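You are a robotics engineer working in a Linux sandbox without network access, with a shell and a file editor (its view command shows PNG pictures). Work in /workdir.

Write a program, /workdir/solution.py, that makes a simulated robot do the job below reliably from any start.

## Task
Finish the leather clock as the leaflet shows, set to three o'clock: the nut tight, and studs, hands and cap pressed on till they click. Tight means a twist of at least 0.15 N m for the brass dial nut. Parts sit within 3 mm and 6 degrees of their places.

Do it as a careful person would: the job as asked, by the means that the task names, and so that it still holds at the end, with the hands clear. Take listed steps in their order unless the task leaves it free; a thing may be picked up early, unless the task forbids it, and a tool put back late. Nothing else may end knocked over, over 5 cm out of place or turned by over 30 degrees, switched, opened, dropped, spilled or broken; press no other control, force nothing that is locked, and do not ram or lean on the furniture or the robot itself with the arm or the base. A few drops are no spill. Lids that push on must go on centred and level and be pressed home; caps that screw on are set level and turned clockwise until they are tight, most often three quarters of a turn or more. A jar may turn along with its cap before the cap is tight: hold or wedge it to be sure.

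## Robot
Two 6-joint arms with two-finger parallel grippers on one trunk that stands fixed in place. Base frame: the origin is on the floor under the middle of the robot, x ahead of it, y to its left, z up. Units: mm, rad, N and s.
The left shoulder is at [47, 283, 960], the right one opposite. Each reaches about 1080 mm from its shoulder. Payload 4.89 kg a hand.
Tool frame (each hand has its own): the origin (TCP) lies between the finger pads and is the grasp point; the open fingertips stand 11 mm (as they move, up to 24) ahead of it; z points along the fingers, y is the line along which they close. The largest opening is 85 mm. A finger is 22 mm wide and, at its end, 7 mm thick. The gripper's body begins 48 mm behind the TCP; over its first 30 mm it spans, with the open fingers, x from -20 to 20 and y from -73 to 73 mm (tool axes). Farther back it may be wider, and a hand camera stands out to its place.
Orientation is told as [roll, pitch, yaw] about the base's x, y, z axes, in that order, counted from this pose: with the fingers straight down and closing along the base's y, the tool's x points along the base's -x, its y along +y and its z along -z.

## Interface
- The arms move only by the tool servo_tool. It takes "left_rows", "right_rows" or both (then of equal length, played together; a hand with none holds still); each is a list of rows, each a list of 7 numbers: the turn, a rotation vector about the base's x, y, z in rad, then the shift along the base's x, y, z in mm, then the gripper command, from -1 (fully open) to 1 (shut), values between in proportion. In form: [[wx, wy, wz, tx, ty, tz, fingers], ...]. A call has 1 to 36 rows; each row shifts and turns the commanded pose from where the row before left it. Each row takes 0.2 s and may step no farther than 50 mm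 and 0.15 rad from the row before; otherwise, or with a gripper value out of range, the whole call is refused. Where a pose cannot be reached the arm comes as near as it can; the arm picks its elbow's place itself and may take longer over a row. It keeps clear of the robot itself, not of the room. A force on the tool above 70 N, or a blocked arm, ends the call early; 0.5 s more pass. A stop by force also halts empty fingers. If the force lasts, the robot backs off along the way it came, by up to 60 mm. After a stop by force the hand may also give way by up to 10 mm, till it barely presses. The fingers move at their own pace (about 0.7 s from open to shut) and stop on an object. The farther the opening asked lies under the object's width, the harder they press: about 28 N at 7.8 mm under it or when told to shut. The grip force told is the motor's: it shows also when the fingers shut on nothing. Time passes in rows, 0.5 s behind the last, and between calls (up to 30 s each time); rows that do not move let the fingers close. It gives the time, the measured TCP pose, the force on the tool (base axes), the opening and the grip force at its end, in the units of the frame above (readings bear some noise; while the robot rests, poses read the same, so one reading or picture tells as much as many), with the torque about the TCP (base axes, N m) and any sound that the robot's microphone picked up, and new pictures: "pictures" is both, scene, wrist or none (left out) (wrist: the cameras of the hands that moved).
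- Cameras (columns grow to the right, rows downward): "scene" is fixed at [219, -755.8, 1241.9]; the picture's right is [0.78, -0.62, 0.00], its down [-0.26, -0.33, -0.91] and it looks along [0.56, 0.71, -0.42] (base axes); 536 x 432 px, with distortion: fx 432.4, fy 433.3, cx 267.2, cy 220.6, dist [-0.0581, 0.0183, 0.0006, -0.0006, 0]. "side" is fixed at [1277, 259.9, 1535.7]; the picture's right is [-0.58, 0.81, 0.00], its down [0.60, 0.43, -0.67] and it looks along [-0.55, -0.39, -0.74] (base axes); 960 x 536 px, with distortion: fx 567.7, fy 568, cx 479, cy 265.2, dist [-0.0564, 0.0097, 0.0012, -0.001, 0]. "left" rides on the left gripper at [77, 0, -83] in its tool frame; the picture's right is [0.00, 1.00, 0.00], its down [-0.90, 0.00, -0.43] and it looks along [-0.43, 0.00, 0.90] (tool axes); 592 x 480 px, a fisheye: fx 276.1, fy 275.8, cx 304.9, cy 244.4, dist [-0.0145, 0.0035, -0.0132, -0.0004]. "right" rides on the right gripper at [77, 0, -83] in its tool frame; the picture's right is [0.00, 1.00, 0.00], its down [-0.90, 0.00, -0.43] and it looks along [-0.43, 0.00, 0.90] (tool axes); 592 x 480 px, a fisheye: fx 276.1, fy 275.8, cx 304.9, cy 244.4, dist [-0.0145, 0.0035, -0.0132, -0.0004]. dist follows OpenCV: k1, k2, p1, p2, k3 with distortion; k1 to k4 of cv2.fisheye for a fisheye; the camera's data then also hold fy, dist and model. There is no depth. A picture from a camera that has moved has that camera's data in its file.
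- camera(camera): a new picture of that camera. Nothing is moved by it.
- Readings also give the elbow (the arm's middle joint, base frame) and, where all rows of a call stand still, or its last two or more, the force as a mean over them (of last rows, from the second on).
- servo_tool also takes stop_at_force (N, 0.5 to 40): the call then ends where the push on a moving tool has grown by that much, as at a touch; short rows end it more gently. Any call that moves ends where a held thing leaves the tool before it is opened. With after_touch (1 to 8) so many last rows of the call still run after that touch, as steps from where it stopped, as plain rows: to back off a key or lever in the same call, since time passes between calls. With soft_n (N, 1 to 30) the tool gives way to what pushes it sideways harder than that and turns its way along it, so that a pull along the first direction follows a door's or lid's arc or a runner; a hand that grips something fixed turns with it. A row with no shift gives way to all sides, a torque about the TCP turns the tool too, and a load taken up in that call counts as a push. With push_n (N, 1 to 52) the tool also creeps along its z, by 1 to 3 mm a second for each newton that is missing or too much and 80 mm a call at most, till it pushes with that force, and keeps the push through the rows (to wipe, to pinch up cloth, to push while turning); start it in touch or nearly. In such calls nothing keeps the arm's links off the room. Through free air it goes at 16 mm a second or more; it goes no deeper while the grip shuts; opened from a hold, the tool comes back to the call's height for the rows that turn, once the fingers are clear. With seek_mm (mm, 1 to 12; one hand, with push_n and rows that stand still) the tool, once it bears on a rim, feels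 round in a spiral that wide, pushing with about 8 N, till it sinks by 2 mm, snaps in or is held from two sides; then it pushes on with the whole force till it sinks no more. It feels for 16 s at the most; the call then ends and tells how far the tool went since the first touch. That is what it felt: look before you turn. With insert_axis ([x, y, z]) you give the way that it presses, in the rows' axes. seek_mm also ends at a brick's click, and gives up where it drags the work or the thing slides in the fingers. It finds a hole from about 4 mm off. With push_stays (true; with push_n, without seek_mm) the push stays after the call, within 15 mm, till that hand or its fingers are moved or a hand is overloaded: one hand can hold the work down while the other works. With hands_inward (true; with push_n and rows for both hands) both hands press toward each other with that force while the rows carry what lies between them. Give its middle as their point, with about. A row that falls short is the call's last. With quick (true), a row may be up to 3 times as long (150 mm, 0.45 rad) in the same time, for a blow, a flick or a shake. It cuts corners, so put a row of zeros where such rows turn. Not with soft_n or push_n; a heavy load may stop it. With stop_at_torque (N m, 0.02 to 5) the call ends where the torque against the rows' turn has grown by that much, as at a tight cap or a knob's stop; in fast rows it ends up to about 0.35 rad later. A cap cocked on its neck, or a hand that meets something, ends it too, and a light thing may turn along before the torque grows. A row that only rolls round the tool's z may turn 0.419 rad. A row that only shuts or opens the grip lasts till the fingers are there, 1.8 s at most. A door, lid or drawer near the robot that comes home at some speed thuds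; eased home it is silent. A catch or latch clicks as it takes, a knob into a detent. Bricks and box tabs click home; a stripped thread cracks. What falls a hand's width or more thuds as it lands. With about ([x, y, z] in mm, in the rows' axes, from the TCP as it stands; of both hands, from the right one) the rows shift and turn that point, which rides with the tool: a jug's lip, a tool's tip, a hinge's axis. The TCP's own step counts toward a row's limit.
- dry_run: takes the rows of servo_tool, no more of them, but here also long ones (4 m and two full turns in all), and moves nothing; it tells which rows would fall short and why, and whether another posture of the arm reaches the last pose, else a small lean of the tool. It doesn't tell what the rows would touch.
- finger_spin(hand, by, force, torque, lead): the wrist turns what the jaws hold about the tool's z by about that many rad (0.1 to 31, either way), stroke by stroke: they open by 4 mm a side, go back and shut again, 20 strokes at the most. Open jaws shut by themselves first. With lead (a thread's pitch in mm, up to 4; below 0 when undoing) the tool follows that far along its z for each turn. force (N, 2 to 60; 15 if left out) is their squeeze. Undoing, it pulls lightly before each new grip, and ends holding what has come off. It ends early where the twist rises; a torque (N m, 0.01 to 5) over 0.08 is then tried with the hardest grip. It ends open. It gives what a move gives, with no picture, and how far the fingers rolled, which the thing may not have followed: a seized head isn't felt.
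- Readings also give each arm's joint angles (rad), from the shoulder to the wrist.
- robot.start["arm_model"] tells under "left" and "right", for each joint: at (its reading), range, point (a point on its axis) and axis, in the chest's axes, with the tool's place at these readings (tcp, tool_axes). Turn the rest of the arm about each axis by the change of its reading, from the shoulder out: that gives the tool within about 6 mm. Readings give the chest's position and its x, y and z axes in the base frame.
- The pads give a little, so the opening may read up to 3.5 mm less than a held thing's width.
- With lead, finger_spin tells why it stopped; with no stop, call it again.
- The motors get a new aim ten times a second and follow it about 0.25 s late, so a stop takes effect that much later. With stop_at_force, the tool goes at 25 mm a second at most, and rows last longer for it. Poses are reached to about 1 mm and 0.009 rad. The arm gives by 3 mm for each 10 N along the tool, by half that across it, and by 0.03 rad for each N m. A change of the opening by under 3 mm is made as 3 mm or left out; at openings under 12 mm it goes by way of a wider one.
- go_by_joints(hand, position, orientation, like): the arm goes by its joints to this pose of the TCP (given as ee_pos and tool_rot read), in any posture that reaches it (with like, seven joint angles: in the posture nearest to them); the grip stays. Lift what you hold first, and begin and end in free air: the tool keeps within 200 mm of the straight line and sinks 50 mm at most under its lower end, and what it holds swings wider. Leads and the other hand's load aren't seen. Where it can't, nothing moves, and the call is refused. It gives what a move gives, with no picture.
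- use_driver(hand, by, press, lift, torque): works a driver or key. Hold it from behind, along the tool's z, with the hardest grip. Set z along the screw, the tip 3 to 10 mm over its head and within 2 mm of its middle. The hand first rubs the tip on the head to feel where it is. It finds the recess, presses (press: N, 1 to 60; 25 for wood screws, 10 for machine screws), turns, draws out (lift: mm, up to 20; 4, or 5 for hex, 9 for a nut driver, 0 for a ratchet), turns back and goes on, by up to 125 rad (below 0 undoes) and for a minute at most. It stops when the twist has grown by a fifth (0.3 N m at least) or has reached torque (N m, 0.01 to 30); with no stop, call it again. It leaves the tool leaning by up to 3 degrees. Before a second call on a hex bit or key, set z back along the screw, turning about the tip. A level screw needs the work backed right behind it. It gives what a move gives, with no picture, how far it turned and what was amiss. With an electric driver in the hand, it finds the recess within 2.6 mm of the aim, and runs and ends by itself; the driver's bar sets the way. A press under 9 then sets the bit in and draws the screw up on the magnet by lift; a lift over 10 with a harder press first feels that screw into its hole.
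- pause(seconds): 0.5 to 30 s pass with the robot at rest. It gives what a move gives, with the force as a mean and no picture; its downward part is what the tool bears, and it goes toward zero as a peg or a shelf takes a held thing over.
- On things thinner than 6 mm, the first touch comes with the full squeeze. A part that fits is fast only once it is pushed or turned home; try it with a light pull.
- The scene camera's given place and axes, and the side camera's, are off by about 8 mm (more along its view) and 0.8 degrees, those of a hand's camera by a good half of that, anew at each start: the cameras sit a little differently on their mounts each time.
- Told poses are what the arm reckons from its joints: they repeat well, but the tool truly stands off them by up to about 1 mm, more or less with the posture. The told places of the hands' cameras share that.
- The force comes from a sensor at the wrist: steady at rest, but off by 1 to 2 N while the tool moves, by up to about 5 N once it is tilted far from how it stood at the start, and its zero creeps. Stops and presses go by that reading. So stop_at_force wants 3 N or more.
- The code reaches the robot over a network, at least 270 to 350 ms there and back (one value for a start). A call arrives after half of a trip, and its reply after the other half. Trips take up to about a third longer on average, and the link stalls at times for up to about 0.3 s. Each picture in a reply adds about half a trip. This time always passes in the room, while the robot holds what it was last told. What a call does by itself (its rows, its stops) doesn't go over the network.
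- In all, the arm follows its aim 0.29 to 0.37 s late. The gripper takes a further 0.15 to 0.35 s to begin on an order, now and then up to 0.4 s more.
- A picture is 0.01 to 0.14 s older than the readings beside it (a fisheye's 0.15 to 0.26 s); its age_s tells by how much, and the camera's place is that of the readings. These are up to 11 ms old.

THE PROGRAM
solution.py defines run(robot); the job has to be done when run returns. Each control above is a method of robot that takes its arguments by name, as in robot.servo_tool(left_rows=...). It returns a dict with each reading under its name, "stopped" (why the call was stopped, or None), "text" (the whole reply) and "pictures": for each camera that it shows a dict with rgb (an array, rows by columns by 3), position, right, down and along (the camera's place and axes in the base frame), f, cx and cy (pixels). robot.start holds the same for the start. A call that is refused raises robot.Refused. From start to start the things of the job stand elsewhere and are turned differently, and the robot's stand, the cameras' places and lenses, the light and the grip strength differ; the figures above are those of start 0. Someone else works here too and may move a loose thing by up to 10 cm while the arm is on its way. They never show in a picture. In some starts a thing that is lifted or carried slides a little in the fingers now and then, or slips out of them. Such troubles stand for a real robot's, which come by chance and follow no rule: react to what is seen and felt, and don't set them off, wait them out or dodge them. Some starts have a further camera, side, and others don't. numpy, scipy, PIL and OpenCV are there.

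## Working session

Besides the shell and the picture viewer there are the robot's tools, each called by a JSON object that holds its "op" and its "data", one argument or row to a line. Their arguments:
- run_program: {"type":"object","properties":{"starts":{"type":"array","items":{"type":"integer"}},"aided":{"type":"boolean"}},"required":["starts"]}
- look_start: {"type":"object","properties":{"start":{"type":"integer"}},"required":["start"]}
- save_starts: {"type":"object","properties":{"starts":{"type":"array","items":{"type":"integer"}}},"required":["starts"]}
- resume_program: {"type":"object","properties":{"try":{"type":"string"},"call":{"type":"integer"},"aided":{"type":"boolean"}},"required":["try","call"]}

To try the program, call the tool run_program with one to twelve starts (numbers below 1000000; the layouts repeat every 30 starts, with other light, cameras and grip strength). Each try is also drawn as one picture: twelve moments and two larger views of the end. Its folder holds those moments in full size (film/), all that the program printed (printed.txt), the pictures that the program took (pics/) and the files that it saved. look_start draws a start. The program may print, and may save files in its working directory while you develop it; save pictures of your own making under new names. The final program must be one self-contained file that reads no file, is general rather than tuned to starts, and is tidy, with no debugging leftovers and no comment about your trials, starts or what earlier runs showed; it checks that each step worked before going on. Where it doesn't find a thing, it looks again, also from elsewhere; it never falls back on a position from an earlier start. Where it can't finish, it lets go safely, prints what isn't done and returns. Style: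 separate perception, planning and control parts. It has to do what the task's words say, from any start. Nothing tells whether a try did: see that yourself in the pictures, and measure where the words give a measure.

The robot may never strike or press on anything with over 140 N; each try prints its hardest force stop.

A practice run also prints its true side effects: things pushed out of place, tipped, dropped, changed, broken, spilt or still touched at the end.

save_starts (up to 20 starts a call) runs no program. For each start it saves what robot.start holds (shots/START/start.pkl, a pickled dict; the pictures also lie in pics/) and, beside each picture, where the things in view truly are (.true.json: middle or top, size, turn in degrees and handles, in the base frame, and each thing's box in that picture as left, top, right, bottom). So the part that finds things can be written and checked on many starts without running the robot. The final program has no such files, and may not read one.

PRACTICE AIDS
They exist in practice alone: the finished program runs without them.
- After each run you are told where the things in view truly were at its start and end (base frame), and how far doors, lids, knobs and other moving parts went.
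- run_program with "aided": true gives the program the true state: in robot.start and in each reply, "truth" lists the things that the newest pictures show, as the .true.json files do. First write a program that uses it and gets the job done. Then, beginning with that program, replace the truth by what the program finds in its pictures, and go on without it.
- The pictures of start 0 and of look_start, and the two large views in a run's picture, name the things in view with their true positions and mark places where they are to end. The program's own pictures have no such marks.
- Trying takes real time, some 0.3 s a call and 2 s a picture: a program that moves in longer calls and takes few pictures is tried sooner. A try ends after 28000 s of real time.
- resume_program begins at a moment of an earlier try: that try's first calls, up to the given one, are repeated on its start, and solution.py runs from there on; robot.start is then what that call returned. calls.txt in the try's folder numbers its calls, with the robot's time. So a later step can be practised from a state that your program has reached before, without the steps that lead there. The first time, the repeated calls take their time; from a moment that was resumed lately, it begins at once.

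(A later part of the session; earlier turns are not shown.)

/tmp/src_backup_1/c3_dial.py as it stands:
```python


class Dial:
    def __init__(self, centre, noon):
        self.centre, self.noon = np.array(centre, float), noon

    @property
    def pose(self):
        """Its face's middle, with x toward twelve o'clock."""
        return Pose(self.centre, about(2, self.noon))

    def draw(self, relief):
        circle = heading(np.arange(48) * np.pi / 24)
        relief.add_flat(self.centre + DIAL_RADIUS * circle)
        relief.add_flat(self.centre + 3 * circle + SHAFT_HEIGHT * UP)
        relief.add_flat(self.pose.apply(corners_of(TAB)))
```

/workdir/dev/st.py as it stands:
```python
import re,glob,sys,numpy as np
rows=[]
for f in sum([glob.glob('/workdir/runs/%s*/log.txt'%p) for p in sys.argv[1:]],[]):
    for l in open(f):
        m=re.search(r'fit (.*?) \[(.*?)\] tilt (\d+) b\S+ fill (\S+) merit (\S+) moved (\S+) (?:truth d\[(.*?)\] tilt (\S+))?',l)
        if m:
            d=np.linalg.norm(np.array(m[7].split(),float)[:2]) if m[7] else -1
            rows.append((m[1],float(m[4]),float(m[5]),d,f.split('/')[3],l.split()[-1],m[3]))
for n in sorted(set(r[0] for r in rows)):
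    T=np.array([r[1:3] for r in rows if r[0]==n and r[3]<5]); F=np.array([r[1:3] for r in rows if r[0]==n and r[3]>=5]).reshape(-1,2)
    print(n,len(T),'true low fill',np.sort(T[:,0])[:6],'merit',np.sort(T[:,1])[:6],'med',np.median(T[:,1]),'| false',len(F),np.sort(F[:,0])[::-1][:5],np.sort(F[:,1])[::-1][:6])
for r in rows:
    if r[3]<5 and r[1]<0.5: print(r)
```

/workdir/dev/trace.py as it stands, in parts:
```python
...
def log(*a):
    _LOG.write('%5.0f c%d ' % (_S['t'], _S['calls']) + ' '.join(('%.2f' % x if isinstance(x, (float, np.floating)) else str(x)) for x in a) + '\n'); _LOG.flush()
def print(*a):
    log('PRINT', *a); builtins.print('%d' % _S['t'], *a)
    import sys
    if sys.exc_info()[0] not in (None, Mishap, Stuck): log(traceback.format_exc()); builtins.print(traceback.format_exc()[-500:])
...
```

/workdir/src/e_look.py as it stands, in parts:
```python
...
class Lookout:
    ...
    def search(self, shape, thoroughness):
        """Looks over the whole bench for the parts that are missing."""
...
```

```bash
cd /workdir; python dev/st.py 023 024 025 026 027 028 2>&1 | cut -c1-260 | head -80; cat src/c1_bench.py
```

```text
cap 77 true low fill [-0.93  0.73  0.75  0.77  0.79  0.8 ] merit [  0. 137. 146. 146. 147. 147.] med 170.0 | false 0 [] []
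hour hand 42 true low fill [0.78 0.81 0.82 0.83 0.85 0.87] merit [418. 432. 439. 439. 457. 468.] med 531.0 | false 1 [0.02] [0.]
minute hand 90 true low fill [0.38 0.42 0.42 0.43 0.52 0.52] merit [ 0.  0.  0.  0. 97. 99.] med 618.0 | false 0 [] []
nut 37 true low fill [0.63 0.64 0.72 0.73 0.73 0.74] merit [375. 390. 481. 486. 487. 491.] med 626.0 | false 0 [] []
pyramid stud 172 true low fill [0.42 0.53 0.54 0.67 0.67 0.68] merit [ 65. 101. 125. 218. 243. 247.] med 396.0 | false 10 [0.4  0.4  0.39 0.37 0.36] [89. 13.  0.  0.  0.  0.]
rosette 39 true low fill [0.8  0.83 0.85 0.85 0.85 0.86] merit [1868. 1954. 1976. 1991. 1997. 2003.] med 2051.0 | false 0 [] []
round stud 794 true low fill [0.09 0.15 0.22 0.31 0.33 0.43] merit [ 1.  4.  4. 19. 22. 38.] med 114.0 | false 115 [1.28 1.25 1.25 1.2  1.2 ] [158. 156. 154. 152. 149. 147.]
turquoise stud 62 true low fill [0.58 0.59 0.6  0.61 0.61 0.62] merit [179. 192. 194. 203. 209. 209.] med 247.5 | false 27 [1.01 0.51 0.5  0.47 0.37] [21. 20. 15. 10. 10.  4.]
('round stud', 0.33, 22.0, np.float64(0.806225774829855), '023_start19', 'v172', '90')
('round stud', 0.15, 4.0, np.float64(2.0124611797498106), '025_start52', 'v116', '90')
('round stud', 0.31, 19.0, np.float64(1.7804493814764855), '025_start52', 'v267', '90')
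('round stud', 0.09, 1.0, np.float64(2.193171219946131), '025_start52', 'v272', '90')
('round stud', 0.22, 4.0, np.float64(0.7280109889280517), '025_start52', 'v329', '127')
('minute hand', 0.42, 0.0, -1, '026_start66', 'v307', '19')
('minute hand', 0.42, 0.0, -1, '026_start66', 'v339', '0')
('minute hand', 0.38, 0.0, -1, '026_start66', 'v371', '165')
('minute hand', 0.43, 0.0, -1, '026_start66', 'v403', '0')
('cap', -0.93, 0.0, -1, '026_start63', 'v340', '102')
('pyramid stud', 0.42, 65.0, np.float64(1.16619037896906), '028_start85', 'v286', '157')
('round stud', 0.43, 38.0, np.float64(1.2727922061357855), '028_start88', 'v81', '90')


# =============================================== Perception: the bench ================================================

# Blocks are (near, far, right, left, top): on the bench from the middle of the mat's front edge, the tab from the dial.
MAT_DEPTH, MAT_HALF, MAT_THICKNESS = 350.0, 370.0, 8.5
MAT = (0, 342.5, -MAT_HALF, MAT_HALF, 0)
RAIL = (342.5, MAT_DEPTH, -MAT_HALF, MAT_HALF, 26)
BOARDS = ((180, 285.5, 160, 310, 12.5), (180, 285.5, -310, -160, 12.5))
BOARD_HOLES = level_grid((205, 260), (-285, -235, -185, 185, 235, 285), 4).reshape(-1, 3)
LABEL = (8, 35.5, -75, 75, 0)
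TAB = (105, 137, -12, 12, 10 - DIAL_HEIGHT)
SHAFT_HEIGHT, NUT_PITCH = 40.0, 1.0
WOOD_WARMTH = 0.58
SILVER, BLACK, BRASS, RED, TEAL = range(5)


def corners_of(block):
    near, far, right, left, top = block
    return np.array([(near, right, top), (far, right, top), (far, left, top), (near, left, top)], float)


class Relief:
    """Heights over the work area, one cell a millimetre."""
    XS, YS = np.arange(300.0, 1250), np.arange(-800.0, 800)
    CORNER = np.array([XS[0], YS[0]])

    def __init__(self, heights):
        self.heights = np.array(heights, np.float32)

    def cells(self, points):
        return (np.clip(points[..., 0] - (self.XS[0] - 0.5), 0, len(self.XS) - 1).astype(np.int32),
                np.clip(points[..., 1] - (self.YS[0] - 0.5), 0, len(self.YS) - 1).astype(np.int32))

    def at(self, points):
        return self.heights[self.cells(points)]

    def add_flat(self, corners):
        inside = cv2.fillConvexPoly(np.zeros(self.heights.shape, np.uint8),
                                    np.round(8 * (corners[:, :2] - self.CORNER)[:, ::-1]).astype(np.int32), 1, shift=3)
        np.maximum(self.heights, inside * np.float32(corners[0, 2]), out=self.heights)

    def add_points(self, points):
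        for offset in level_grid((-0.5, 0.5), (-0.5, 0.5), 0).reshape(-1, 3):
            np.maximum.at(self.heights, self.cells(points + offset), points[:, 2].astype(np.float32))

    def grown(self, margin):
        return Relief((cv2.dilate if margin > 0 else cv2.erode)(self.heights, disc(abs(margin))))

    def hides(self, points, eye):
        """Which points of a level grid are hidden from the eye, or seen against the floor."""
        slant = ((eye - points) / (eye[2] - points[..., 2:])).astype(np.float32)
        hidden = self.at(points - 10 * slant) < points[..., 2] - 100
        for rise in (1, 5, 10, 15, 20, 26, 33):
            hidden |= self.at(points + rise * slant) > points[..., 2] + rise
        return hidden


def chroma(rgb):
    """How warm and how pink a colour is, whatever its brightness."""
    red, green, blue = np.moveaxis(np.log(rgb + 8), -1, 0)
    return np.stack([red - blue, red + blue - 2 * green], -1)


def surroundings(image, low, high):
    """The median of each pixel's wide neighbourhood, held between two values."""
    return low + cv2.medianBlur((255 * ramp(image, low, high)).astype(np.uint8), 61) * np.float32((high - low) / 255)


def mat_tint(views, dial_centre):
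    """The chroma that one camera gives to the mat around the dial."""
    ring = dial_centre - DIAL_HEIGHT * UP + np.arange(125, 160, 3)[:, None, None] * heading(np.arange(0, 6.28, 0.05))
    colours = np.concatenate([rgb[seen] for rgb, seen in (view.sample(ring) for view in views)])
    tints = chroma(colours[colours.max(1) <= max(245, np.percentile(colours.max(1), 15))])
    return np.median(tints[tints[:, 0] < np.percentile(tints[:, 0], 20) + 0.15], 0).astype(np.float32)


def mean_over(views, images, grid, steepest=0.6, relief=None):
    """What the views agree on over a level grid, and how much they saw of each cell."""
    total, weight = 0.0, 1e-3
    for view, image in zip(views, images):
        values, seen = view.sample(grid, image)
        share = seen * ramp(unit(view.pose.p - grid)[..., 2], steepest, 1)
        if relief:
            share *= ~relief.hides(grid, view.pose.p)
        total, weight = total + np.atleast_3d(values) * share[..., None], weight + share
    return (total / weight[..., None]).astype(np.float32), weight


def find_mat(views, level):
    """The pose of the middle of the mat's front edge, or None."""
    xs, ys = np.arange(450.0, 1150, 2), np.arange(-750.0, 750, 2)
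    green = (ramp(chroma(view.rgb)[..., 0] - view.tint[0], WOOD_WARMTH, 0) for view in views)
    green = mean_over(views, green, level_grid(xs, ys, level))[0][..., 0]
    solid = cv2.morphologyEx((green > 0.6).astype(np.uint8), cv2.MORPH_OPEN, disc(2))
    _, labels, stats, _ = cv2.connectedComponentsWithStats(solid)
    if len(stats) < 2:
        return None
    middle, _, angle = cv2.minAreaRect(np.argwhere(labels == 1 + stats[1:, 4].argmax()).astype(np.float32))
    t = np.linspace(-1, 1, 100)
    rims = [np.c_[np.r_[0 * t - out, 170 + 160 * t, 170 + 160 * t],
                  np.r_[360 * t, 0 * t + MAT_HALF + out, 0 * t - MAT_HALF - out], np.zeros(300)] for out in (3, -3)]

    def contrast(x, image):
        cells = (Pose([x[0], x[1], 0], about(2, x[2] / 300)).apply(rims)[..., :2] - [xs[0], ys[0]]) / 2
        outside, inside = map_coordinates(image, np.moveaxis(cells, -1, 0), order=1).mean(1)
        return outside - inside

    angle = wrap(np.radians(angle), np.pi / 2)
    x = np.r_[[xs[0], ys[0]] + 2 * np.array(middle) - MAT[1] / 2 * heading(angle)[:2], 300 * angle]
    for sigma in (6, 2, 0.8):
        fit = minimize(contrast, x, (blur(green, sigma),), "Nelder-Mead",
                       options={"initial_simplex": x + 2 * sigma * np.eye(4, 3), "xatol": 0.05})
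        x = fit.x
    return Pose([x[0], x[1], level], about(2, x[2] / 300)) if fit.fun < -0.45 else None


class Bench:
    """The table and the mat with its rail and boards: all that stays where it is."""

    def __init__(self, pose, views):
        self.pose, self.level, self.table = pose, pose.p[2], pose.p[2] - MAT_THICKNESS
        xs = pose.p[0] + np.arange(-160.0, -8)
        grid = level_grid(xs, pose.p[1] + np.arange(-400.0, 400, 4), self.table)
        light, weight = mean_over(views, (np.log(view.rgb[..., 0] + 8) for view in views), grid)
        rise = (light[4:] - light[:-4])[..., 0] * (np.minimum(weight[4:], weight[:-4]) > 0.05)
        self.table_edge = xs[2 + np.median(rise, 1).argmax()]
        self.ground = Relief(np.repeat((self.table * (Relief.XS >= self.table_edge))[:, None], len(Relief.YS), 1))
        for block in (MAT, RAIL) + BOARDS:
            self.ground.add_flat(pose.apply(corners_of(block)))
        self.clutter = self.sheets = np.zeros_like(self.ground.heights)

    def beyond_mat(self, points):
        """How far points lie outside the mat."""
        local = self.pose.inverse().apply(points)
        beyond = np.abs(local[..., :2] - [MAT_DEPTH / 2, 0]) - [MAT_DEPTH / 2, MAT_HALF]
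        return np.linalg.norm(np.maximum(beyond, 0), axis=-1)

    def covers(self, view, block, margin):
        inside = view.covered_by(self.pose.apply(corners_of(block)))
        return (cv2.dilate if margin > 0 else cv2.erode)(inside, disc(abs(margin))) > 0

    def materials(self, view):
        """For each pixel, how much it looks like each of the parts' materials and unlike the bench."""
        return view.reading("bench", self.read_materials)

    def dimmed(self, view, light, label):
        """How much darker than its paper the label is, leaving out the thin strokes of its print."""
        scale = view.focal[0] / (view.pose.p[2] - self.level)
        solid = cv2.morphologyEx(light, cv2.MORPH_CLOSE, disc(1.4 * scale))
        paper = cv2.dilate(cv2.morphologyEx(solid * label, cv2.MORPH_OPEN, disc(2.5 * scale)), disc(11 * scale))
        return 0.8 * ramp(solid / (paper + 1), 0.8, 0.64)

    def read_materials(self, view):
        rgb = blur(view.rgb, 0.7)
        warm, pink = np.moveaxis(chroma(rgb) - view.tint, -1, 0)
        shade = (rgb[..., 0] + 4) / (surroundings(rgb[..., 0], 0, 255) + 4)
        on_mat = self.covers(view, MAT, 4) & ~self.covers(view, BOARDS[0], -3) & ~self.covers(view, BOARDS[1], -3)
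        grey = ramp(warm, surroundings(np.where(on_mat, 1, warm), 0.3, WOOD_WARMTH) - 0.06, 0.1)
        neutral = np.where(on_mat, np.minimum(ramp(pink - surroundings(pink, 0, 0.1), 0.005, 0.11), 1.5 * grey), grey)
        label = self.covers(view, LABEL, 2) & (view.clear > 0)
        if label.any():
            paper = np.median(warm[label & (rgb[..., 2] >= 0.75 * np.percentile(rgb[label, 2], 98))])
            dimmed = self.dimmed(view, rgb[..., 1], label & (warm < paper + 0.3))
            unlike_paper = np.maximum(ramp(warm, paper - 0.02, paper - 0.13), dimmed)
            neutral[label] = (unlike_paper * ramp(pink, 0, 0.08))[label]
        neutral *= ramp(pink, 0.4, 0.28) * ramp(pink, -0.2, -0.05)
        colourless = ramp(warm, 0.55, 0.35) * ramp(pink, -0.2, 0.03)
        dark = ramp(shade, 0.8, 0.45) * np.maximum(colourless, ramp(shade, 0.5, 0.3))
        glint = ramp(rgb.min(-1), 190, 222) * ramp(shade, 1.02, 1.1) * ~label
        return np.dstack([
            neutral * ramp(shade, 0.4, 0.65),
            np.maximum(dark, 0.6 * neutral),
            np.maximum(ramp(pink, -0.04, -0.24) * ramp(warm, 0.1, 0.35), 0.8 * glint),
            ramp(pink, 0.2, 0.5) * ramp(warm, 0.1, 0.3),
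            ramp(warm, -0.1, -0.5) * ramp(pink, 0, -0.2)])
```

```bash
cd /workdir; cat src/c3_dial.py; grep -n "fit pyramid" runs/028_start85/log.txt | tail -20 | cut -c1-200
```

```text
# ========================================= Perception: the dial and the scene =========================================

FACE_RADIUS = 106.5


class Dial:
    """The dial's place and turn, and the parts that are fitted to it."""

    def __init__(self, centre, noon):
        self.centre, self.noon = np.array(centre, float), noon
        self.fitted = []

    @property
    def pose(self):
        """Its face's middle, with x toward twelve o'clock."""
        return Pose(self.centre, about(2, self.noon))

    @property
    def parts(self):
        return [Part(shape, self.pose @ pose) for shape, pose in self.fitted]

    def carries(self, part):
        return (np.linalg.norm((part.middle - self.centre)[:2]) < DIAL_RADIUS + part.shape.radius
                and part.middle[2] > self.centre[2])

    def teeters(self, part):
        """Whether a part would lie on the dial's very edge, where it could not stay."""
        return self.carries(part) and np.linalg.norm((part.middle - self.centre)[:2]) > FACE_RADIUS - 2

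    def draw(self, relief):
        relief.add_flat(self.centre + DIAL_RADIUS * CIRCLE)
        relief.add_flat(self.centre + 3 * CIRCLE + SHAFT_HEIGHT * UP)
        relief.add_flat(self.pose.apply(corners_of(TAB)))


def find_face(view, guess, leeway):
    """The middle of the dial's face, from the edge of its dark rim; None where too little of that shows."""
    steps = np.arange(-111 - leeway, 111 + leeway, 1.5)
    grid = level_grid(guess[0] + steps, guess[1] + steps, guess[2])
    rgb, seen = view.sample(grid)
    slope = np.dstack(np.gradient(blur(np.log(rgb[..., 0] + 8), 1)))
    slope *= seen[..., None] / (np.linalg.norm(slope, axis=-1, keepdims=True) + 0.08)
    out = level_grid(np.arange(-73, 74), np.arange(-73, 74), 0)[..., :2] * 1.5
    ring = -unit(out) * (np.abs(np.linalg.norm(out, axis=-1, keepdims=True) - FACE_RADIUS) < 1.5)
    votes = cv2.matchTemplate(slope, ring.astype(np.float32), cv2.TM_CCORR)
    centre = grid[tuple(np.array(np.unravel_index(votes.argmax(), votes.shape)) + 73)]
    rays, across = heading(np.arange(180) * np.pi / 90), np.arange(-3.5, 3.6, 0.25)
    for _ in range(3):
        rgb, seen = view.sample(centre + rays[:, None] * (FACE_RADIUS + across)[:, None])
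        inside, outside = rgb[:, :5, 0].mean(1), rgb[:, -5:, 0].mean(1)
        edge = 7.25 * (ramp(rgb[..., 0], outside[:, None], np.maximum(inside, outside + 1)[:, None]).mean(1) - 0.5)
        usable = seen.all(1) & (inside > 1.3 * outside + 5)
        terms, weights = np.c_[rays[:, :2], np.ones(len(rays))], usable * 1.0
        for _ in range(5):
            fit = np.linalg.solve(terms.T @ (terms * weights[:, None]) + np.diag([0.01, 0.01, 2]),
                                  terms.T @ (edge * weights))
            weights = usable / (1 + ((edge - terms @ fit) / 0.3) ** 2) ** 2
        centre = centre + np.r_[fit[:2], 0]
    return centre if weights.sum() > 30 and abs(fit[2]) < 2.5 else None


def find_noon(views, dial, bench):
    """The bearing of twelve o'clock from the red tab, and from the turquoise stud once that is on; or None."""
    angles = np.radians(np.arange(360))
    drum = Relief(bench.ground.heights)
    drum.add_flat(dial.centre + (DIAL_RADIUS + 1) * CIRCLE)

    def around(material, height, inner, outer):
        grid = dial.centre + height * UP + np.arange(inner, outer)[:, None, None] * heading(angles)
        images = [bench.materials(view)[..., material] for view in views]
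        return mean_over(views, images, grid, 0.3, drum)[0].mean((0, 2))

    marks = around(RED, TAB[4], 124, 136) - around(RED, TAB[4], 141, 150)
    if dial.fitted:
        marks += 2 * around(TEAL, 11, HOLE_CIRCLE - 5, HOLE_CIRCLE + 6)
    window = np.cos(np.clip(wrap(angles[:, None] - angles) / 0.1, -np.pi, np.pi))
    fit = np.where(window > 0, window, 0.3 * window * (window > -1)) @ marks
    return angles[fit.argmax()] if fit.max() > 1.5 else None


def true_noon(views, dial):
    """The dial's turn, bettered by where its holes and the studs in them show."""
    sweep, errors = np.radians(np.arange(-13, 13.1, 0.25)), []
    studs = [part.pose.p for part in dial.parts]
    for hole in hole_places(dial.centre, dial.noon):
        height = 6.0 * any(np.linalg.norm(stud - hole) < 5 for stud in studs)
        rays = heading(bearing(hole - dial.centre) + sweep)
        grid = dial.centre + height * UP + (HOLE_CIRCLE + np.arange(-1.5, 2))[:, None, None] * rays
        for rgb, seen in (view.sample(grid) for view in views):
            orange = (rgb[..., 0] - rgb[..., 2]).mean(0)
            weights = ramp(orange / max(np.percentile(orange, 85), 1), 0.55, 0.3)
            if seen.all() and weights.sum() > 4 and not weights[[0, -1]].any():
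                errors.append(np.average(sweep, weights=weights))
    return dial.noon + (np.median(errors) if len(errors) > 1 else 0)


def find_hole(view, guess):
    """Where an empty hole shows near its reckoned place; that place itself where it doesn't."""
    spots = view.on_level(dark_spots(view), guess[2])
    near = spots[np.linalg.norm(spots - guess, axis=1) < 3]
    return near[0] if len(near) else guess


def turn_error(shape, home, views, scene):
    """By how much a clock hand is turned from where it should point, or the rosette's scallops from the hours."""
    angles, middle = np.radians(np.arange(-180, 180, 0.5)), home.apply(shape.middle)
    if shape is ROSETTE:
        rim = home.apply((shape.radius + np.arange(-2.5, 1.6, 0.5))[:, None, None] * heading(angles) + shape.top * UP)
        red, _ = mean_over(views, [scene.materials(view)[..., RED] for view in views], rim)
        return np.angle(red.mean((0, 2)) @ np.exp(12j * angles)) / 12
    others = [part for part in scene.dial.parts if part.shape.blade and part.shape is not shape]
    fitter = Fitter(shape, middle, views, scene, others, 0)
    gains, _ = fitter.scores(np.tile(middle, (len(angles), 1)), about(2, angles) @ home.R)
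    return angles[gains.argmax()]


class Scene:
    """All that is known of the work place."""

    def __init__(self, bench, dial):
        self.bench, self.dial, self.loose = bench, dial, []
        self.redraw()

    def redraw(self):
        self.ground = Relief(self.bench.ground.heights)
        self.dial.draw(self.ground)
        self.floor, self.support = self.ground.grown(-2), self.ground.grown(2)
        in_dial = hole_places(self.dial.centre - 9 * UP, self.dial.noon)
        for hole in np.vstack([self.bench.pose.apply(BOARD_HOLES), in_dial]):
            self.floor.heights[self.floor.cells(hole + level_grid(range(-4, 5), range(-4, 5), 0))] = hole[2]
        self.screen = Relief(np.maximum(self.support.heights, self.bench.sheets))

    def materials(self, view):
        """The bench's reading of a picture, with the dial's orange face not taken for brass."""
        looks = self.bench.materials(view)
        looks[..., BRASS] *= view.reading(tuple(self.dial.centre // 3), self.unlike_face)
        return looks

    def unlike_face(self, view):
        face = (view.covered_by(self.dial.centre + DIAL_RADIUS * CIRCLE[::4] * 1.03) & view.clear) > 0
        unlike = np.ones(face.shape, np.float32)
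        if face.any():
            rgb = blur(view.rgb, 0.7)[face]
            pink = chroma(rgb)[:, 1]
            unlike[face] = np.maximum(ramp(pink - np.median(pink), -0.08, -0.2), ramp(rgb[:, 2], 190, 222))
        return unlike

    def beside_clutter(self, part):
        return Relief(self.bench.clutter).at(part.middle + (part.shape.radius + 12) * CIRCLE).any()

    def others(self, part):
        return [other for other in self.loose + self.dial.parts if other is not part]

    def obstacles(self, but=None, blade=True):
        """Everything that the gripper must keep off, but for the body of one part."""
        relief = Relief(np.maximum.reduce([self.ground.heights, self.bench.clutter, self.bench.sheets]))
        for part in self.others(but):
            relief.add_points(part.points)
        if but and blade and but.shape.blade:
            relief.add_points(but.points[but.shape.points[:, 0] > but.shape.radius + 1])
        return relief
17:  268 c110   fit pyramid stud [ 946.1 -290.9  758. ] tilt 0 b52 fill 0.15 merit 13 moved 0.4 truth d[-14.1 -30.1  -1.8] tilt 46 v46
20:  295 c124   fit pyramid stud [ 932.  -322.   754.5] tilt 45 b-113 fill 0.85 merit 335 moved 0.2 truth d[-1.2 -1.8  0.4] tilt 46 v53
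25:  348 c142   fit pyramid stud [ 729.5 -335.   754.5] tilt 45 b-59 fill 1.01 merit 393 moved 0.5 truth d[-1.  -1.6  0.4] tilt 46 v57
35:  417 c170   fit pyramid stud [ 589.9 -228.2  741. ] tilt 155 b0 fill 0.54 merit 125 moved 7.0 truth d[-0.2 -1.8 -0.8] tilt 151 v63
37:  445 c185   fit pyramid stud [661.8 318.5 758. ] tilt 0 b72 fill 0.97 merit 407 moved 0.4 truth d[ 0.2 -0.5  0.2] tilt 0 v70
52:  718 c318   fit pyramid stud [973.6 513.6 744.9] tilt 110 b-98 fill 0.36 merit 0 moved 9.1 truth d[-263.2 -522.4   29.7] tilt 0 v126
57:  852 c384   fit pyramid stud [ 588.7 -229.7  741.1] tilt 153 b-2 fill 0.53 merit 101 moved 1.2 truth d[ 1.2 -0.4 -0.9] tilt 151 v158
63:  983 c450   fit pyramid stud [977.4 513.6 745.9] tilt 109 b-94 fill 0.40 merit 0 moved 7.6 truth d[-266.7 -522.5   28.7] tilt 0 v190
69: 1116 c516   fit pyramid stud [949.6 514.1 744.2] tilt 115 b-116 fill 0.37 merit 0 moved 12.2 truth d[-240.3 -522.4   30. ] tilt 0 v222
75: 1254 c582   fit pyramid stud [980.4 517.  745.1] tilt 111 b-29 fill 0.40 merit 0 moved 10.6 truth d[-266.  -523.9   29.4] tilt 0 v254
81: 1392 c648   fit pyramid stud [ 588.6 -229.4  741.4] tilt 157 b1 fill 0.42 merit 65 moved 6.2 truth d[ 1.  -0.6 -1.2] tilt 151 v286
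```

```bash
cd /workdir; python - <<'E'
import re,glob,numpy as np
for f in sorted(glob.glob('runs/02[0-8]*/log.txt')):
    for l in open(f):
        m=re.search(r'fit (.*?) \[(.*?)\] tilt (\d+) b\S+ fill (\S+) merit (\S+) moved (\S+) (?:truth d\[(.*?)\] tilt (\S+))?',l)
        if m:
            p=np.array(m[2].split(),float)
            d=np.linalg.norm(np.array(m[7].split(),float)[:2]) if m[7] else -1
            if p[2]<746.5 and m[1] in('round stud','cap','pyramid stud','turquoise stud'): print(f.split('/')[1],m[1][:5],p,m[3],m[4],m[5],'d%.0f'%d)
E
```

```text
021_start26 pyram [589.3 -83.9 740.7] 149 0.65 218 d1
021_start26 round [979.6 -59.5 743.3] 83 1.04 153 d1
021_start26 round [979.6 -59.  743.1] 81 1.06 109 d1
021_start26 round [980.2 -60.5 742.7] 90 1.04 120 d1
021_start26 round [979.3 -61.6 744.8] 49 1.17 109 d4
021_start26 round [984.7 -63.6 742.7] 90 0.94 133 d1
021_start26 round [991.2 -67.5 742.7] 90 0.95 134 d1
021_start26 round [998.6 -70.9 744.7] 71 1.04 167 d2
021_start26 round [1003.3  -74.7  744.6] 72 1.07 171 d1
021_start27 turqu [1003.8   13.   742.8] 155 1.16 304 d0
021_start27 turqu [1009.4    8.3  743.8] 132 1.45 231 d2
021_start27 turqu [1005.3   11.5  741.9] 172 1.18 424 d2
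021_start27 turqu [1005.8   12.3  742.6] 179 1.18 444 d3
021_start27 turqu [1004.2   14.3  742.3] 179 1.25 471 d0
021_start27 turqu [1004.5   14.   742.2] 177 1.20 454 d1
021_start27 turqu [1004.6   14.1  742.2] 178 1.23 463 d1
021_start5 pyram [992.6 174.2 745.8] 45 0.71 279 d2
021_start5 round [973.9 230.2 742.8] 90 0.66 79 d1
021_start5 round [974.3 230.2 742.9] 89 0.61 67 d1
022_start28 turqu [843.2 365.  742.5] 162 1.22 443 d1
022_start28 pyram [ 597.3 -276.9  740.3] 150 0.81 322 d1
022_start28 round [978.8 142.8 742.8] 90 0.74 98 d1
022_start28 round [979.1 142.8 742.9] 90 0.77 103 d0
022_start28 round [978.6 145.2 744.9] 49 0.94 77 d4
022_start28 round [987.5 131.3 741. ] 178 1.32 257 d1
022_start28 round [748.1 351.4 742.9] 90 1.11 165 d0
023_start0 round [982.2  78.4 743.3] 90 0.71 90 d0
023_start0 round [986.3  77.  743.3] 90 0.70 93 d0
023_start11 pyram [ 826.2 -432.9  744.1] 90 0.70 247 d1
023_start11 pyram [ 774.6 -437.9  740.8] 150 0.78 316 d1
023_start11 round [981.9 386.4 743.2] 90 1.10 162 d1
023_start19 round [985.2 -52.8 742.8] 90 0.97 139 d1
023_start19 round [984.8 -52.5 742.8] 90 0.96 140 d1
023_start19 round [985.  -52.6 742.8] 90 0.95 137 d1
023_start19 round [985.8 -52.4 742.8] 90 0.97 143 d1
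023_start19 round [990.  -50.1 742.8] 90 0.97 139 d0
023_start19 round [979.8 -55.  742.6] 131 -0.61 0 d64
023_start19 round [983.6   9.4 742.8] 90 0.89 142 d1
023_start19 round [988.7  11.7 744.8] 49 1.15 105 d0
023_start19 round [984.1   4.  742.8] 90 0.83 125 d0
023_start19 round [992.    6.3 745.6] 32 0.97 117 d3
023_start19 round [995.2  12.9 745.2] 30 0.99 106 d3
023_start19 round [984.6   9.2 744.8] 49 1.12 82 d4
023_start19 round [982.9   9.7 742.8] 90 0.80 123 d1
023_start19 round [986.3  12.7 742.8] 90 0.74 117 d1
023_start19 round [988.3  15.3 742.8] 90 0.72 110 d1
023_start19 round [992.4  18.8 742.8] 90 0.77 119 d1
023_start19 round [990.3  20.6 743.4] 71 0.93 142 d2
023_start19 round [998.4  23.1 742.8] 90 0.91 139 d1
023_start19 cap [ 881.8 -372.2  740.8] 0 1.06 198 d-1
023_start2 round [726.1 331.4 742.9] 131 1.34 111 d1
023_start2 cap [ 617.7 -259.5  741.2] 0 0.86 165 d-1
023_start4 turqu [ 557.8 -392.4  745.1] 115 0.50 4 d478
023_start4 turqu [ 496.2 -215.7  743.2] 135 0.17 2 d363
023_start4 turqu [ 513.  -483.7  742.8] 133 0.32 15 d580
023_start4 turqu [ 540.1 -347.   743.2] 136 0.26 4 d447
023_start4 turqu [ 505.6 -503.8  742.6] 135 0.37 21 d601
023_start4 turqu [ 555.7 -386.1  744.1] 129 0.21 1 d474
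023_start4 turqu [ 563.4 -202.   742.2] 132 -0.15 0 d311
023_start4 turqu [ 519.6 -345.8  743.4] 134 0.22 3 d456
023_start4 turqu [ 547.4 -177.2  742.9] 136 0.51 10 d304
023_start4 turqu [ 551.3 -358.5  743.2] 136 0.14 3 d448
023_start4 turqu [ 472.1 -480.   742.2] 123 -0.48 0 d590
023_start4 turqu [ 545.  -241.6  743.3] 134 0.47 10 d355
023_start4 turqu [554.1 -96.  742.1] 138 0.36 20 d246
023_start4 turqu [ 555.1 -391.1  743.5] 127 0.37 1 d480
023_start4 turqu [ 487.1 -596.1  745.5] 128 -0.77 0 d694
023_start4 turqu [ 557.9 -421.2  742.8] 132 0.18 3 d506
023_start4 turqu [ 472.3 -542.   745.4] 65 -0.65 0 d645
023_start4 turqu [ 559.5 -452.6  742.8] 123 -0.76 0 d533
023_start4 turqu [ 502.5 -304.9  744.4] 121 -0.57 0 d429
023_start4 turqu [ 527.6 -620.9  742.2] 133 0.13 1 d701
023_start4 turqu [ 555.5 -425.5  742.3] 135 0.16 3 d508
023_start4 turqu [ 542.  -172.6  744.8] 138 0.26 0 d303
023_start4 turqu [ 567.6 -429.8  743.1] 132 -0.35 0 d509
023_start4 turqu [ 512.9 -564.4  743. ] 131 0.14 1 d653
023_start4 pyram [ 730.7 -529.9  745.3] 45 0.75 294 d2
023_start4 round [ 556.4 -264.1  741.7] 139 0.23 4 d282
023_start4 round [ 558.  -400.8  742. ] 137 0.27 5 d326
023_start4 round [ 542.6 -216.4  743.2] 126 0.52 9 d262
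023_start4 round [ 523.  -206.5  743.4] 125 0.45 4 d271
023_start4 round [ 558.7 -158.3  742.7] 137 0.43 5 d216
023_start4 round [ 501.2 -375.   742.6] 123 0.46 11 d385
023_start4 round [ 474.4 -445.2  738.8] 62 0.11 0 d397
023_start4 round [ 505.4 -599.1  743. ] 130 0.52 14 d366
023_start4 round [ 480.8 -606.3  743.3] 128 -0.71 0 d397
023_start4 round [ 559.9 -492.4  741.7] 138 0.23 3 d306
023_start4 round [ 512.4 -366.3  742.6] 102 0.25 0 d377
023_start4 round [ 542.8 -364.2  743.2] 120 0.62 20 d349
023_start4 round [ 540.  -368.1  742.2] 121 0.43 11 d349
023_start4 round [ 575.6 -585.4  743.8] 122 -0.04 0 d297
023_start4 round [ 525.1 -470.8  742. ] 137 0.26 5 d343
023_start4 round [ 560.4 -261.5  743.1] 128 -0.31 0 d277
023_start4 round [557.5 -66.3 741.9] 140 0.43 15 d193
023_start4 round [ 557.9 -325.5  745.2] 108 0.28 2 d324
023_start4 round [ 553.6 -543.3  742.1] 137 0.15 1 d314
023_start4 round [ 483.8 -614.7  743.6] 122 0.39 8 d394
023_start4 round [ 555.2 -306.6  742.2] 139 0.19 2 d315
023_start4 round [ 566.2 -531.7  743.1] 123 -0.45 0 d295
023_start4 round [ 533.6 -387.7  742.3] 124 0.60 20 d348
023_start4 round [ 474.6 -415.   738.8] 55 0.10 0 d403
023_start4 round [ 548.  -235.3  744.3] 121 0.66 1 d263
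023_start4 round [ 528.1 -530.3  743.6] 122 -0.70 0 d339
023_start4 round [ 537.3 -379.6  742.2] 123 0.63 11 d348
023_start4 round [ 541.2 -372.8  742.1] 121 0.63 17 d347
023_start4 round [ 546.9 -403.6  743.7] 118 0.47 15 d330
023_start4 round [ 553.1 -406.1  742.3] 131 0.48 4 d329
023_start4 round [ 560.2 -366.   743.5] 128 0.45 11 d336
023_start4 round [ 557.  -369.2  742. ] 138 0.31 8 d339
023_start4 round [ 549.9 -553.1  742.5] 117 1.02 42 d313
023_start4 round [ 549.7 -120.   742.5] 138 0.42 4 d205
023_start4 round [ 510.  -299.9  742.7] 123 0.23 3 d338
023_start4 round [ 555.  -566.3  743.1] 142 0.40 11 d316
023_start4 round [ 499.1 -603.7  742.2] 130 0.51 12 d379
023_start4 round [ 554.5 -137.9  742.8] 137 0.52 9 d212
023_start4 round [ 557.3 -128.   742.1] 137 0.54 11 d206
023_start4 round [ 548.4 -120.3  743.3] 138 0.42 5 d206
023_start4 round [ 509.  -595.   743.7] 125 0.59 16 d361
023_start4 round [ 503.1 -325.6  743.2] 129 0.52 8 d359
023_start4 round [ 503.7 -312.4  744.8] 112 0.79 0 d350
023_start4 round [ 520.5 -587.   743.2] 126 0.57 13 d348
023_start4 round [ 539.1 -137.2  741.9] 138 0.44 4 d220
023_start7 pyram [ 938.1 -311.7  743.9] 87 -0.84 0 d106
025_start31 cap [ 614.5 -231.8  741.2] 0 0.99 189 d-1
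025_start34 pyram [ 730.4 -530.8  746.4] 45 0.81 311 d2
025_start35 pyram [991.1 175.4 745.8] 45 0.71 277 d1
025_start35 round [973.1 231.5 742.8] 90 0.71 90 d1
025_start35 round [972.8 236.3 742.8] 90 0.72 95 d0
025_start35 round [975.1 237.8 742.8] 90 0.54 58 d0
025_start35 round [971.6 237.7 744.9] 87 0.59 53 d0
025_start35 cap [ 732.3 -422.6  740.8] 0 0.92 177 d-1
025_start50 turqu [962.5 689.8 741.4] 170 1.01 0 d1018
025_start52 pyram [ 939.9 -550.7  740. ] 153 0.84 348 d2
025_start56 pyram [589.5 -84.3 741.3] 147 0.88 288 d1
025_start56 round [979.8 -59.  743.4] 82 1.04 156 d1
025_start56 round [982.1 -61.9 743. ] 89 1.21 170 d1
025_start56 round [979.7 -60.3 743.4] 80 1.02 156 d1
025_start56 round [979.2 -60.2 743.4] 81 1.03 123 d2
025_start56 round [980.8 -62.2 743. ] 90 1.03 148 d1
025_start56 round [978.3 -65.2 743. ] 90 0.96 130 d1
025_start56 round [980.2 -64.4 743. ] 89 0.95 127 d2
025_start56 round [980.9 -67.7 743. ] 90 0.88 120 d1
025_start56 round [976.8 -70.9 743.1] 78 0.97 138 d3
025_start56 round [978.9 -69.8 743.2] 73 0.93 137 d3
025_start56 round [983.7 -69.7 743. ] 90 1.06 141 d1
025_start56 round [883.  693.2 742. ] 125 -0.61 0 d602
026_start63 round [ 625.9 -241.2  745.1] 49 1.25 137 d2
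026_start63 cap [ 915.8 -427.4  744.2] 9 0.81 152 d-1
026_start63 cap [ 917.4 -428.7  741.5] 90 0.82 149 d-1
026_start69 turqu [868.9 405.  743.2] 147 1.29 242 d1
026_start69 round [837.2 385.3 742.8] 90 1.26 185 d1
026_start73 pyram [ 684.5 -444.   744.1] 90 0.82 287 d2
026_start73 round [ 616.3 -239.   743.2] 89 1.22 181 d2
026_start73 round [ 613.6 -306.8  743.2] 90 1.19 176 d2
026_start73 round [898.8 363.9 745.2] 49 1.03 112 d1
026_start74 round [ 784.1 -510.   743.1] 90 1.14 170 d1
026_start74 round [ 846.2 -511.7  743.1] 128 1.63 121 d2
026_start74 round [ 786.5 -508.5  743.1] 90 1.01 147 d1
026_start75 turqu [609.5 143.9 741.9] 175 1.10 393 d1
026_start75 round [629.  130.7 742.8] 90 1.20 175 d1
027_start80 pyram [ 701.3 -398.6  740.1] 152 0.92 372 d1
027_start80 round [989.4  96.9 742.9] 90 0.88 133 d1
027_start82 pyram [ 941.  -553.2  739.9] 154 0.91 376 d1
027_start93 round [ 625.2 -240.9  744.9] 49 1.19 138 d1
027_start93 cap [ 916.1 -428.7  741.3] 90 1.00 189 d-1
027_start99 turqu [867.8 406.9 743. ] 149 1.10 192 d1
027_start99 round [836.8 387.6 743. ] 90 1.10 162 d2
028_start65 pyram [990.6 174.5 745.4] 45 0.67 243 d2
028_start65 round [972.6 230.1 743.6] 82 0.72 101 d2
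028_start65 cap [ 730.2 -422.5  740.4] 0 0.96 189 d-1
028_start85 pyram [ 589.9 -228.2  741. ] 155 0.54 125 d2
028_start85 pyram [973.6 513.6 744.9] 110 0.36 0 d585
028_start85 pyram [ 588.7 -229.7  741.1] 153 0.53 101 d1
028_start85 pyram [977.4 513.6 745.9] 109 0.40 0 d587
028_start85 pyram [949.6 514.1 744.2] 115 0.37 0 d575
028_start85 pyram [980.4 517.  745.1] 111 0.40 0 d588
028_start85 pyram [ 588.6 -229.4  741.4] 157 0.42 65 d1
028_start86 pyram [588.8 -83.6 740.2] 149 0.67 218 d1
028_start86 round [981.5 -59.8 742.6] 90 1.10 134 d1
028_start86 round [982.6 -60.4 742.6] 90 1.00 128 d1
028_start86 round [989.  -52.5 741.1] 175 1.33 263 d1
028_start88 turqu [843.2 365.1 742.9] 161 1.20 436 d0
028_start88 pyram [ 596.7 -275.7  740.5] 150 0.68 264 d2
028_start88 round [978.9 142.7 743.1] 90 0.75 105 d0
028_start88 round [747.8 351.1 743.1] 90 1.10 161 d0
028_start89 round [604.   96.7 743. ] 90 1.20 178 d1
```

```bash
cd /workdir; grep -l "rest.*tilt 48" runs/*/log.txt; grep -n "SEAT minute" -A40 runs/028_start89/log.txt | cut -c1-190 | head -60; sed -n 1,143p src/a_geom.py | sed -n 60,143p; grep -n "def gripper_pieces" -A25 src/b_view.py
```

```text
222: 2196 c736 SEAT minute hand real 2488 MB 410 365
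223- 2208 c742   fit minute hand [ 790.2 -476.3  740.3] tilt 16 b92 fill 1.03 merit 575 moved 0.9  v192
224- 2208 c742   move right cost 3.30 risk 1.14 el 68 lean 4 w 15.00 23.00 rest [ 747.9 -413.5  743.9] tilt 0 
225- 2218 c743     follow  err [1.4 1.9 0.1] tool [1.8 1.5 0.6] dF [ 0.   0.1 -0.7] 
226- 2220 c745   last look [-0.1 -0.2  0. ] offset [ 0.9  0.7 -0.3] v193
227- 2228 c748   held [-6.4  0.  26.3] vs plan [-0.   0.  -0.2] w 14.40
228- 2230 c749 PRINT minute hand: the minute hand has slipped out; trying again
229- 2234 c751   find_dial [ 756.6 -142.4  773.3] 273.26 v194
230- 2248 c759   found 1 v198
231- 2248 c759       minute hand [ 767.5 -462.   747.5] tilt 0 b103 fill 0.62 merit 313 
232- 2267 c765   fit minute hand [ 769.5 -465.8  740.8] tilt 179 b104 fill 1.07 merit 606 moved 7.9  v201
233- 2267 c765   move right cost 1.64 risk 0.99 el 84 lean 175 w 16.00 24.00 rest [ 759.9 -337.9  753.4] tilt 179 
234- 2278 c768   last look [ 0.3 -0.1  0. ] offset [ 1.2  0.5 -0. ] v202
235- 2286 c772   held [ 6.4 -0.2 18.2] vs plan [-0.5  0.   0.7] w 15.20
236- 2312 c782   fit minute hand [ 760.2 -338.1  747.4] tilt 175 b-136 fill 1.05 merit 598 moved 0.3  v205
237- 2312 c782   move right cost 1.67 risk 0.61 el 84 lean 170 w 16.00 24.00 rest [ 889.7 -197.7  753.8] tilt 175 
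238- 2322 c785   last look [0.2 0.2 0. ] offset [ 0.7  0.6 -0.7] v206
239- 2331 c789   held [-3.2 -0.1 18.3] vs plan [0.7 0.  0. ] w 14.40
240- 2362 c799   fit minute hand [ 891.2 -197.7  748.4] tilt 174 b-15 fill 0.94 merit 538 moved 1.9  v209
241- 2362 c799   move right cost 1.90 risk 0.84 el 87 lean 171 w 16.00 24.00 rest [ 746.5 -383.1  753.9] tilt 174 
242- 2375 c802   last look [-0.2  0.1  0. ] offset [ 0.7  0.3 -0. ] v210
243- 2382 c805   held [ 4.2 -0.2 18.9] vs plan [ 0.   0.  -0.6] w 14.80
244- 2414 c816   fit minute hand [ 747.2 -383.4  748.3] tilt 174 b103 fill 1.13 merit 645 moved 0.7  v213
245- 2414 c816   move right cost 0.62 risk 0.29 el 89 lean 174 w 16.00 24.00 rest [ 743.9 -308.9  754. ] tilt 174 
246- 2422 c817     follow  err [-1.3  1.2  0.3] tool [-1.4  1.2 -0.3] dF [-0.7  0.   0.3] 
247- 2424 c819   last look [-0.2  0.4  0. ] offset [0.5 0.5 0.1] v214
248- 2432 c822   held [ 0.4  0.1 19.9] vs plan [-0.2  0.   0.5] w 14.80
249- 2457 c832   fit minute hand [ 744.4 -307.7  748.1] tilt 174 b-75 fill 1.11 merit 631 moved 1.1  v217
250- 2457 c832   move right cost 1.08 risk 0.73 el 84 lean 178 w 16.00 24.00 rest [ 746.6 -383.1  753.9] tilt 174 
251- 2468 c835   last look [-0.1  0.3  0. ] offset [ 0.7  0.1 -0.1] v218
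252- 2476 c839   held [-0.9  0.1 20.5] vs plan [-0.4  0.   0.2] w 14.40
253- 2501 c849   fit minute hand [ 747.6 -382.2  748.3] tilt 174 b101 fill 1.08 merit 615 moved 1.6  v221
254- 2501 c849   move right cost 0.88 risk 0.55 el 86 lean 171 w 16.00 24.00 rest [ 743.8 -308.9  754.1] tilt 174 
255- 2511 c852   last look [-0.3  0.4  0. ] offset [ 0.7  0.6 -0.1] v222
256- 2520 c856   held [-6.6 -0.  18.9] vs plan [0.3 0.  0. ] w 14.40
257- 2545 c866   fit minute hand [ 743.8 -309.2  748. ] tilt 174 b-77 fill 1.22 merit 695 moved 0.7  v225
258- 2545 c866   move right cost 1.04 risk 0.70 el 80 lean 165 w 16.00 24.00 rest [ 746.6 -383.1  753.9] tilt 174 
259- 2558 c867     follow  err [1.7 1.3 0. ] tool [-0.7 -2.1 -0.1] dF [-0.3  1.  -0.5] 
260- 2560 c869   last look [-0.1  0.2  0. ] offset [ 0.8  0.4 -0.2] v226
261- 2567 c872   held [ 1.3 -0.  20.9] vs plan [0.  0.  0.4] w 14.80
262- 2593 c882   fit minute hand [ 746.4 -382.9  748. ] tilt 174 b102 fill 1.08 merit 616 moved 0.7  v229
    return np.clip((value - zero) / (one - zero), 0, 1)


def frame(z, x):
    """Axes with the given z and an x as near to the given one as can be."""
    z = unit(z)
    x = unit(x - z * np.sum(z * x, -1, keepdims=True))
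    return np.stack(np.broadcast_arrays(x, np.cross(z, x), z), -1)


CIRCLE = heading(np.arange(48) * np.pi / 24)


class Pose:
    def __init__(self, p, R):
        self.p, self.R = np.array(p, float), np.array(R, float)

    def __matmul__(self, other):
        return Pose(self.p + self.R @ other.p, self.R @ other.R)

    def inverse(self):
        return Pose(-self.R.T @ self.p, self.R.T)

    def apply(self, points):
        return np.asarray(points) @ self.R.T + self.p

    def shifted(self, offset):
        return Pose(self.p + offset, self.R)


BASE = np.array([60.0, -420.0, 960.0])
UPPER_ARM, FOREARM, SIDE_STEP, WRIST_LINK, HAND_LENGTH = 425.0, 392.0, 134.0, 100.0, 242.0
JOINT_LOW = np.array([-2.96, -1.65, 0.035, -1.15, -2.96, -3.05])
JOINT_HIGH = np.array([2.96, 1.95, 2.86, 4.76, 2.96, 3.05])
CAMERA_MOUNT = Pose([76.9, 0.0, -83.3], np.array([[0, 1, 0], [-0.9028, 0, -0.43], [-0.43, 0, 0.9028]]).T)


def fingertip(width):
    """How far the fingertips stand ahead of the TCP at this opening."""
    return np.sqrt(57.5 ** 2 - (37 - (85.4 - width) / 2) ** 2) - 33


def joints_for(side, p, R):
    """Joint angles for tool poses, and how far (rad) the nearest joint stays from its limit."""
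    if side == "left":
        p, R = p @ MIRROR, MIRROR @ R @ MIRROR
    wrist = p - HAND_LENGTH * R[..., :, 2] - BASE
    out = np.maximum(np.hypot(wrist[..., 0], wrist[..., 1]), SIDE_STEP + 1)
    swing = bearing(wrist) - np.arcsin(SIDE_STEP / out)
    M = about(2, -swing) @ R @ DOWNWARD
    pitch = np.arctan2(M[..., 0, 2], M[..., 2, 2])
    r = np.sqrt(out ** 2 - SIDE_STEP ** 2) - WRIST_LINK * np.cos(pitch)
    h = wrist[..., 2] + WRIST_LINK * np.sin(pitch)
    stretch = (r * r + h * h - UPPER_ARM ** 2 - FOREARM ** 2) / (2 * UPPER_ARM * FOREARM)
    elbow = np.arccos(np.clip(stretch, -1, 1))
    shoulder = np.arctan2(r, h) - np.arctan2(FOREARM * np.sin(elbow), UPPER_ARM + FOREARM * np.cos(elbow))
    q = np.stack([swing, shoulder, elbow, shoulder + elbow - pitch, np.pi / 2 + np.arcsin(np.clip(M[..., 1, 2], -1, 1)),
                  np.arctan2(-M[..., 1, 0], M[..., 1, 1])], -1)
    room = np.minimum(q - JOINT_LOW, JOINT_HIGH - q).min(-1)
    return q, np.minimum(room, 1.2 - np.abs(q[..., 4] - np.pi / 2)) - np.maximum(stretch - 1, 0)


def tool_axes_for(side, q):
    pitch = q[..., 1] + q[..., 2] - q[..., 3]
    R = about(2, q[..., 0]) @ about(1, pitch) @ about(0, np.pi / 2 - q[..., 4]) @ about(2, -q[..., 5]) @ DOWNWARD
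    return MIRROR @ R @ MIRROR if side == "left" else R


def gripper_pieces(width):
    """Convex pieces (corner points in tool axes) that enclose the gripper at this opening."""
    tip, half = fingertip(width), width / 2
    outlines = (
        [(11, half, tip), (11, half + 7, tip), (11, half + 7, tip - 38), (11, half, tip - 38)],
        [(11, half + 7, tip - 3), (11, half + 13.5, tip - 7), (11, half + 15, tip - 30), (11, half + 7, tip - 38)],
        [(14, half + 14, tip - 26), (14, half + 32, tip - 42), (14, half + 32, tip - 57), (20, half, tip - 57),
         (20, half, tip - 36)],
        [(20, half + 32, tip - 50), (20, 75, -52), (20, 75, -92), (20, 0, -92), (20, 0, -48), (20, half, tip - 50)])
    pieces = [np.array([(face * x, finger * y, z) for x, y, z in outline for face in (-1, 1)])
              for finger in (-1, 1) for outline in outlines]
    ring = 39 * heading(np.arange(12) * np.pi / 6)
    pieces.append(np.vstack([ring + [0, 0, -62], ring + [0, 0, -200]]))
    for xs, zs in (((30, 102), (-117, -77)), ((-57, -30), (-122, -77))):
        pieces.append(np.array([(x, y, z) for x in xs for y in (-20, 20) for z in zs]))
    return pieces
```

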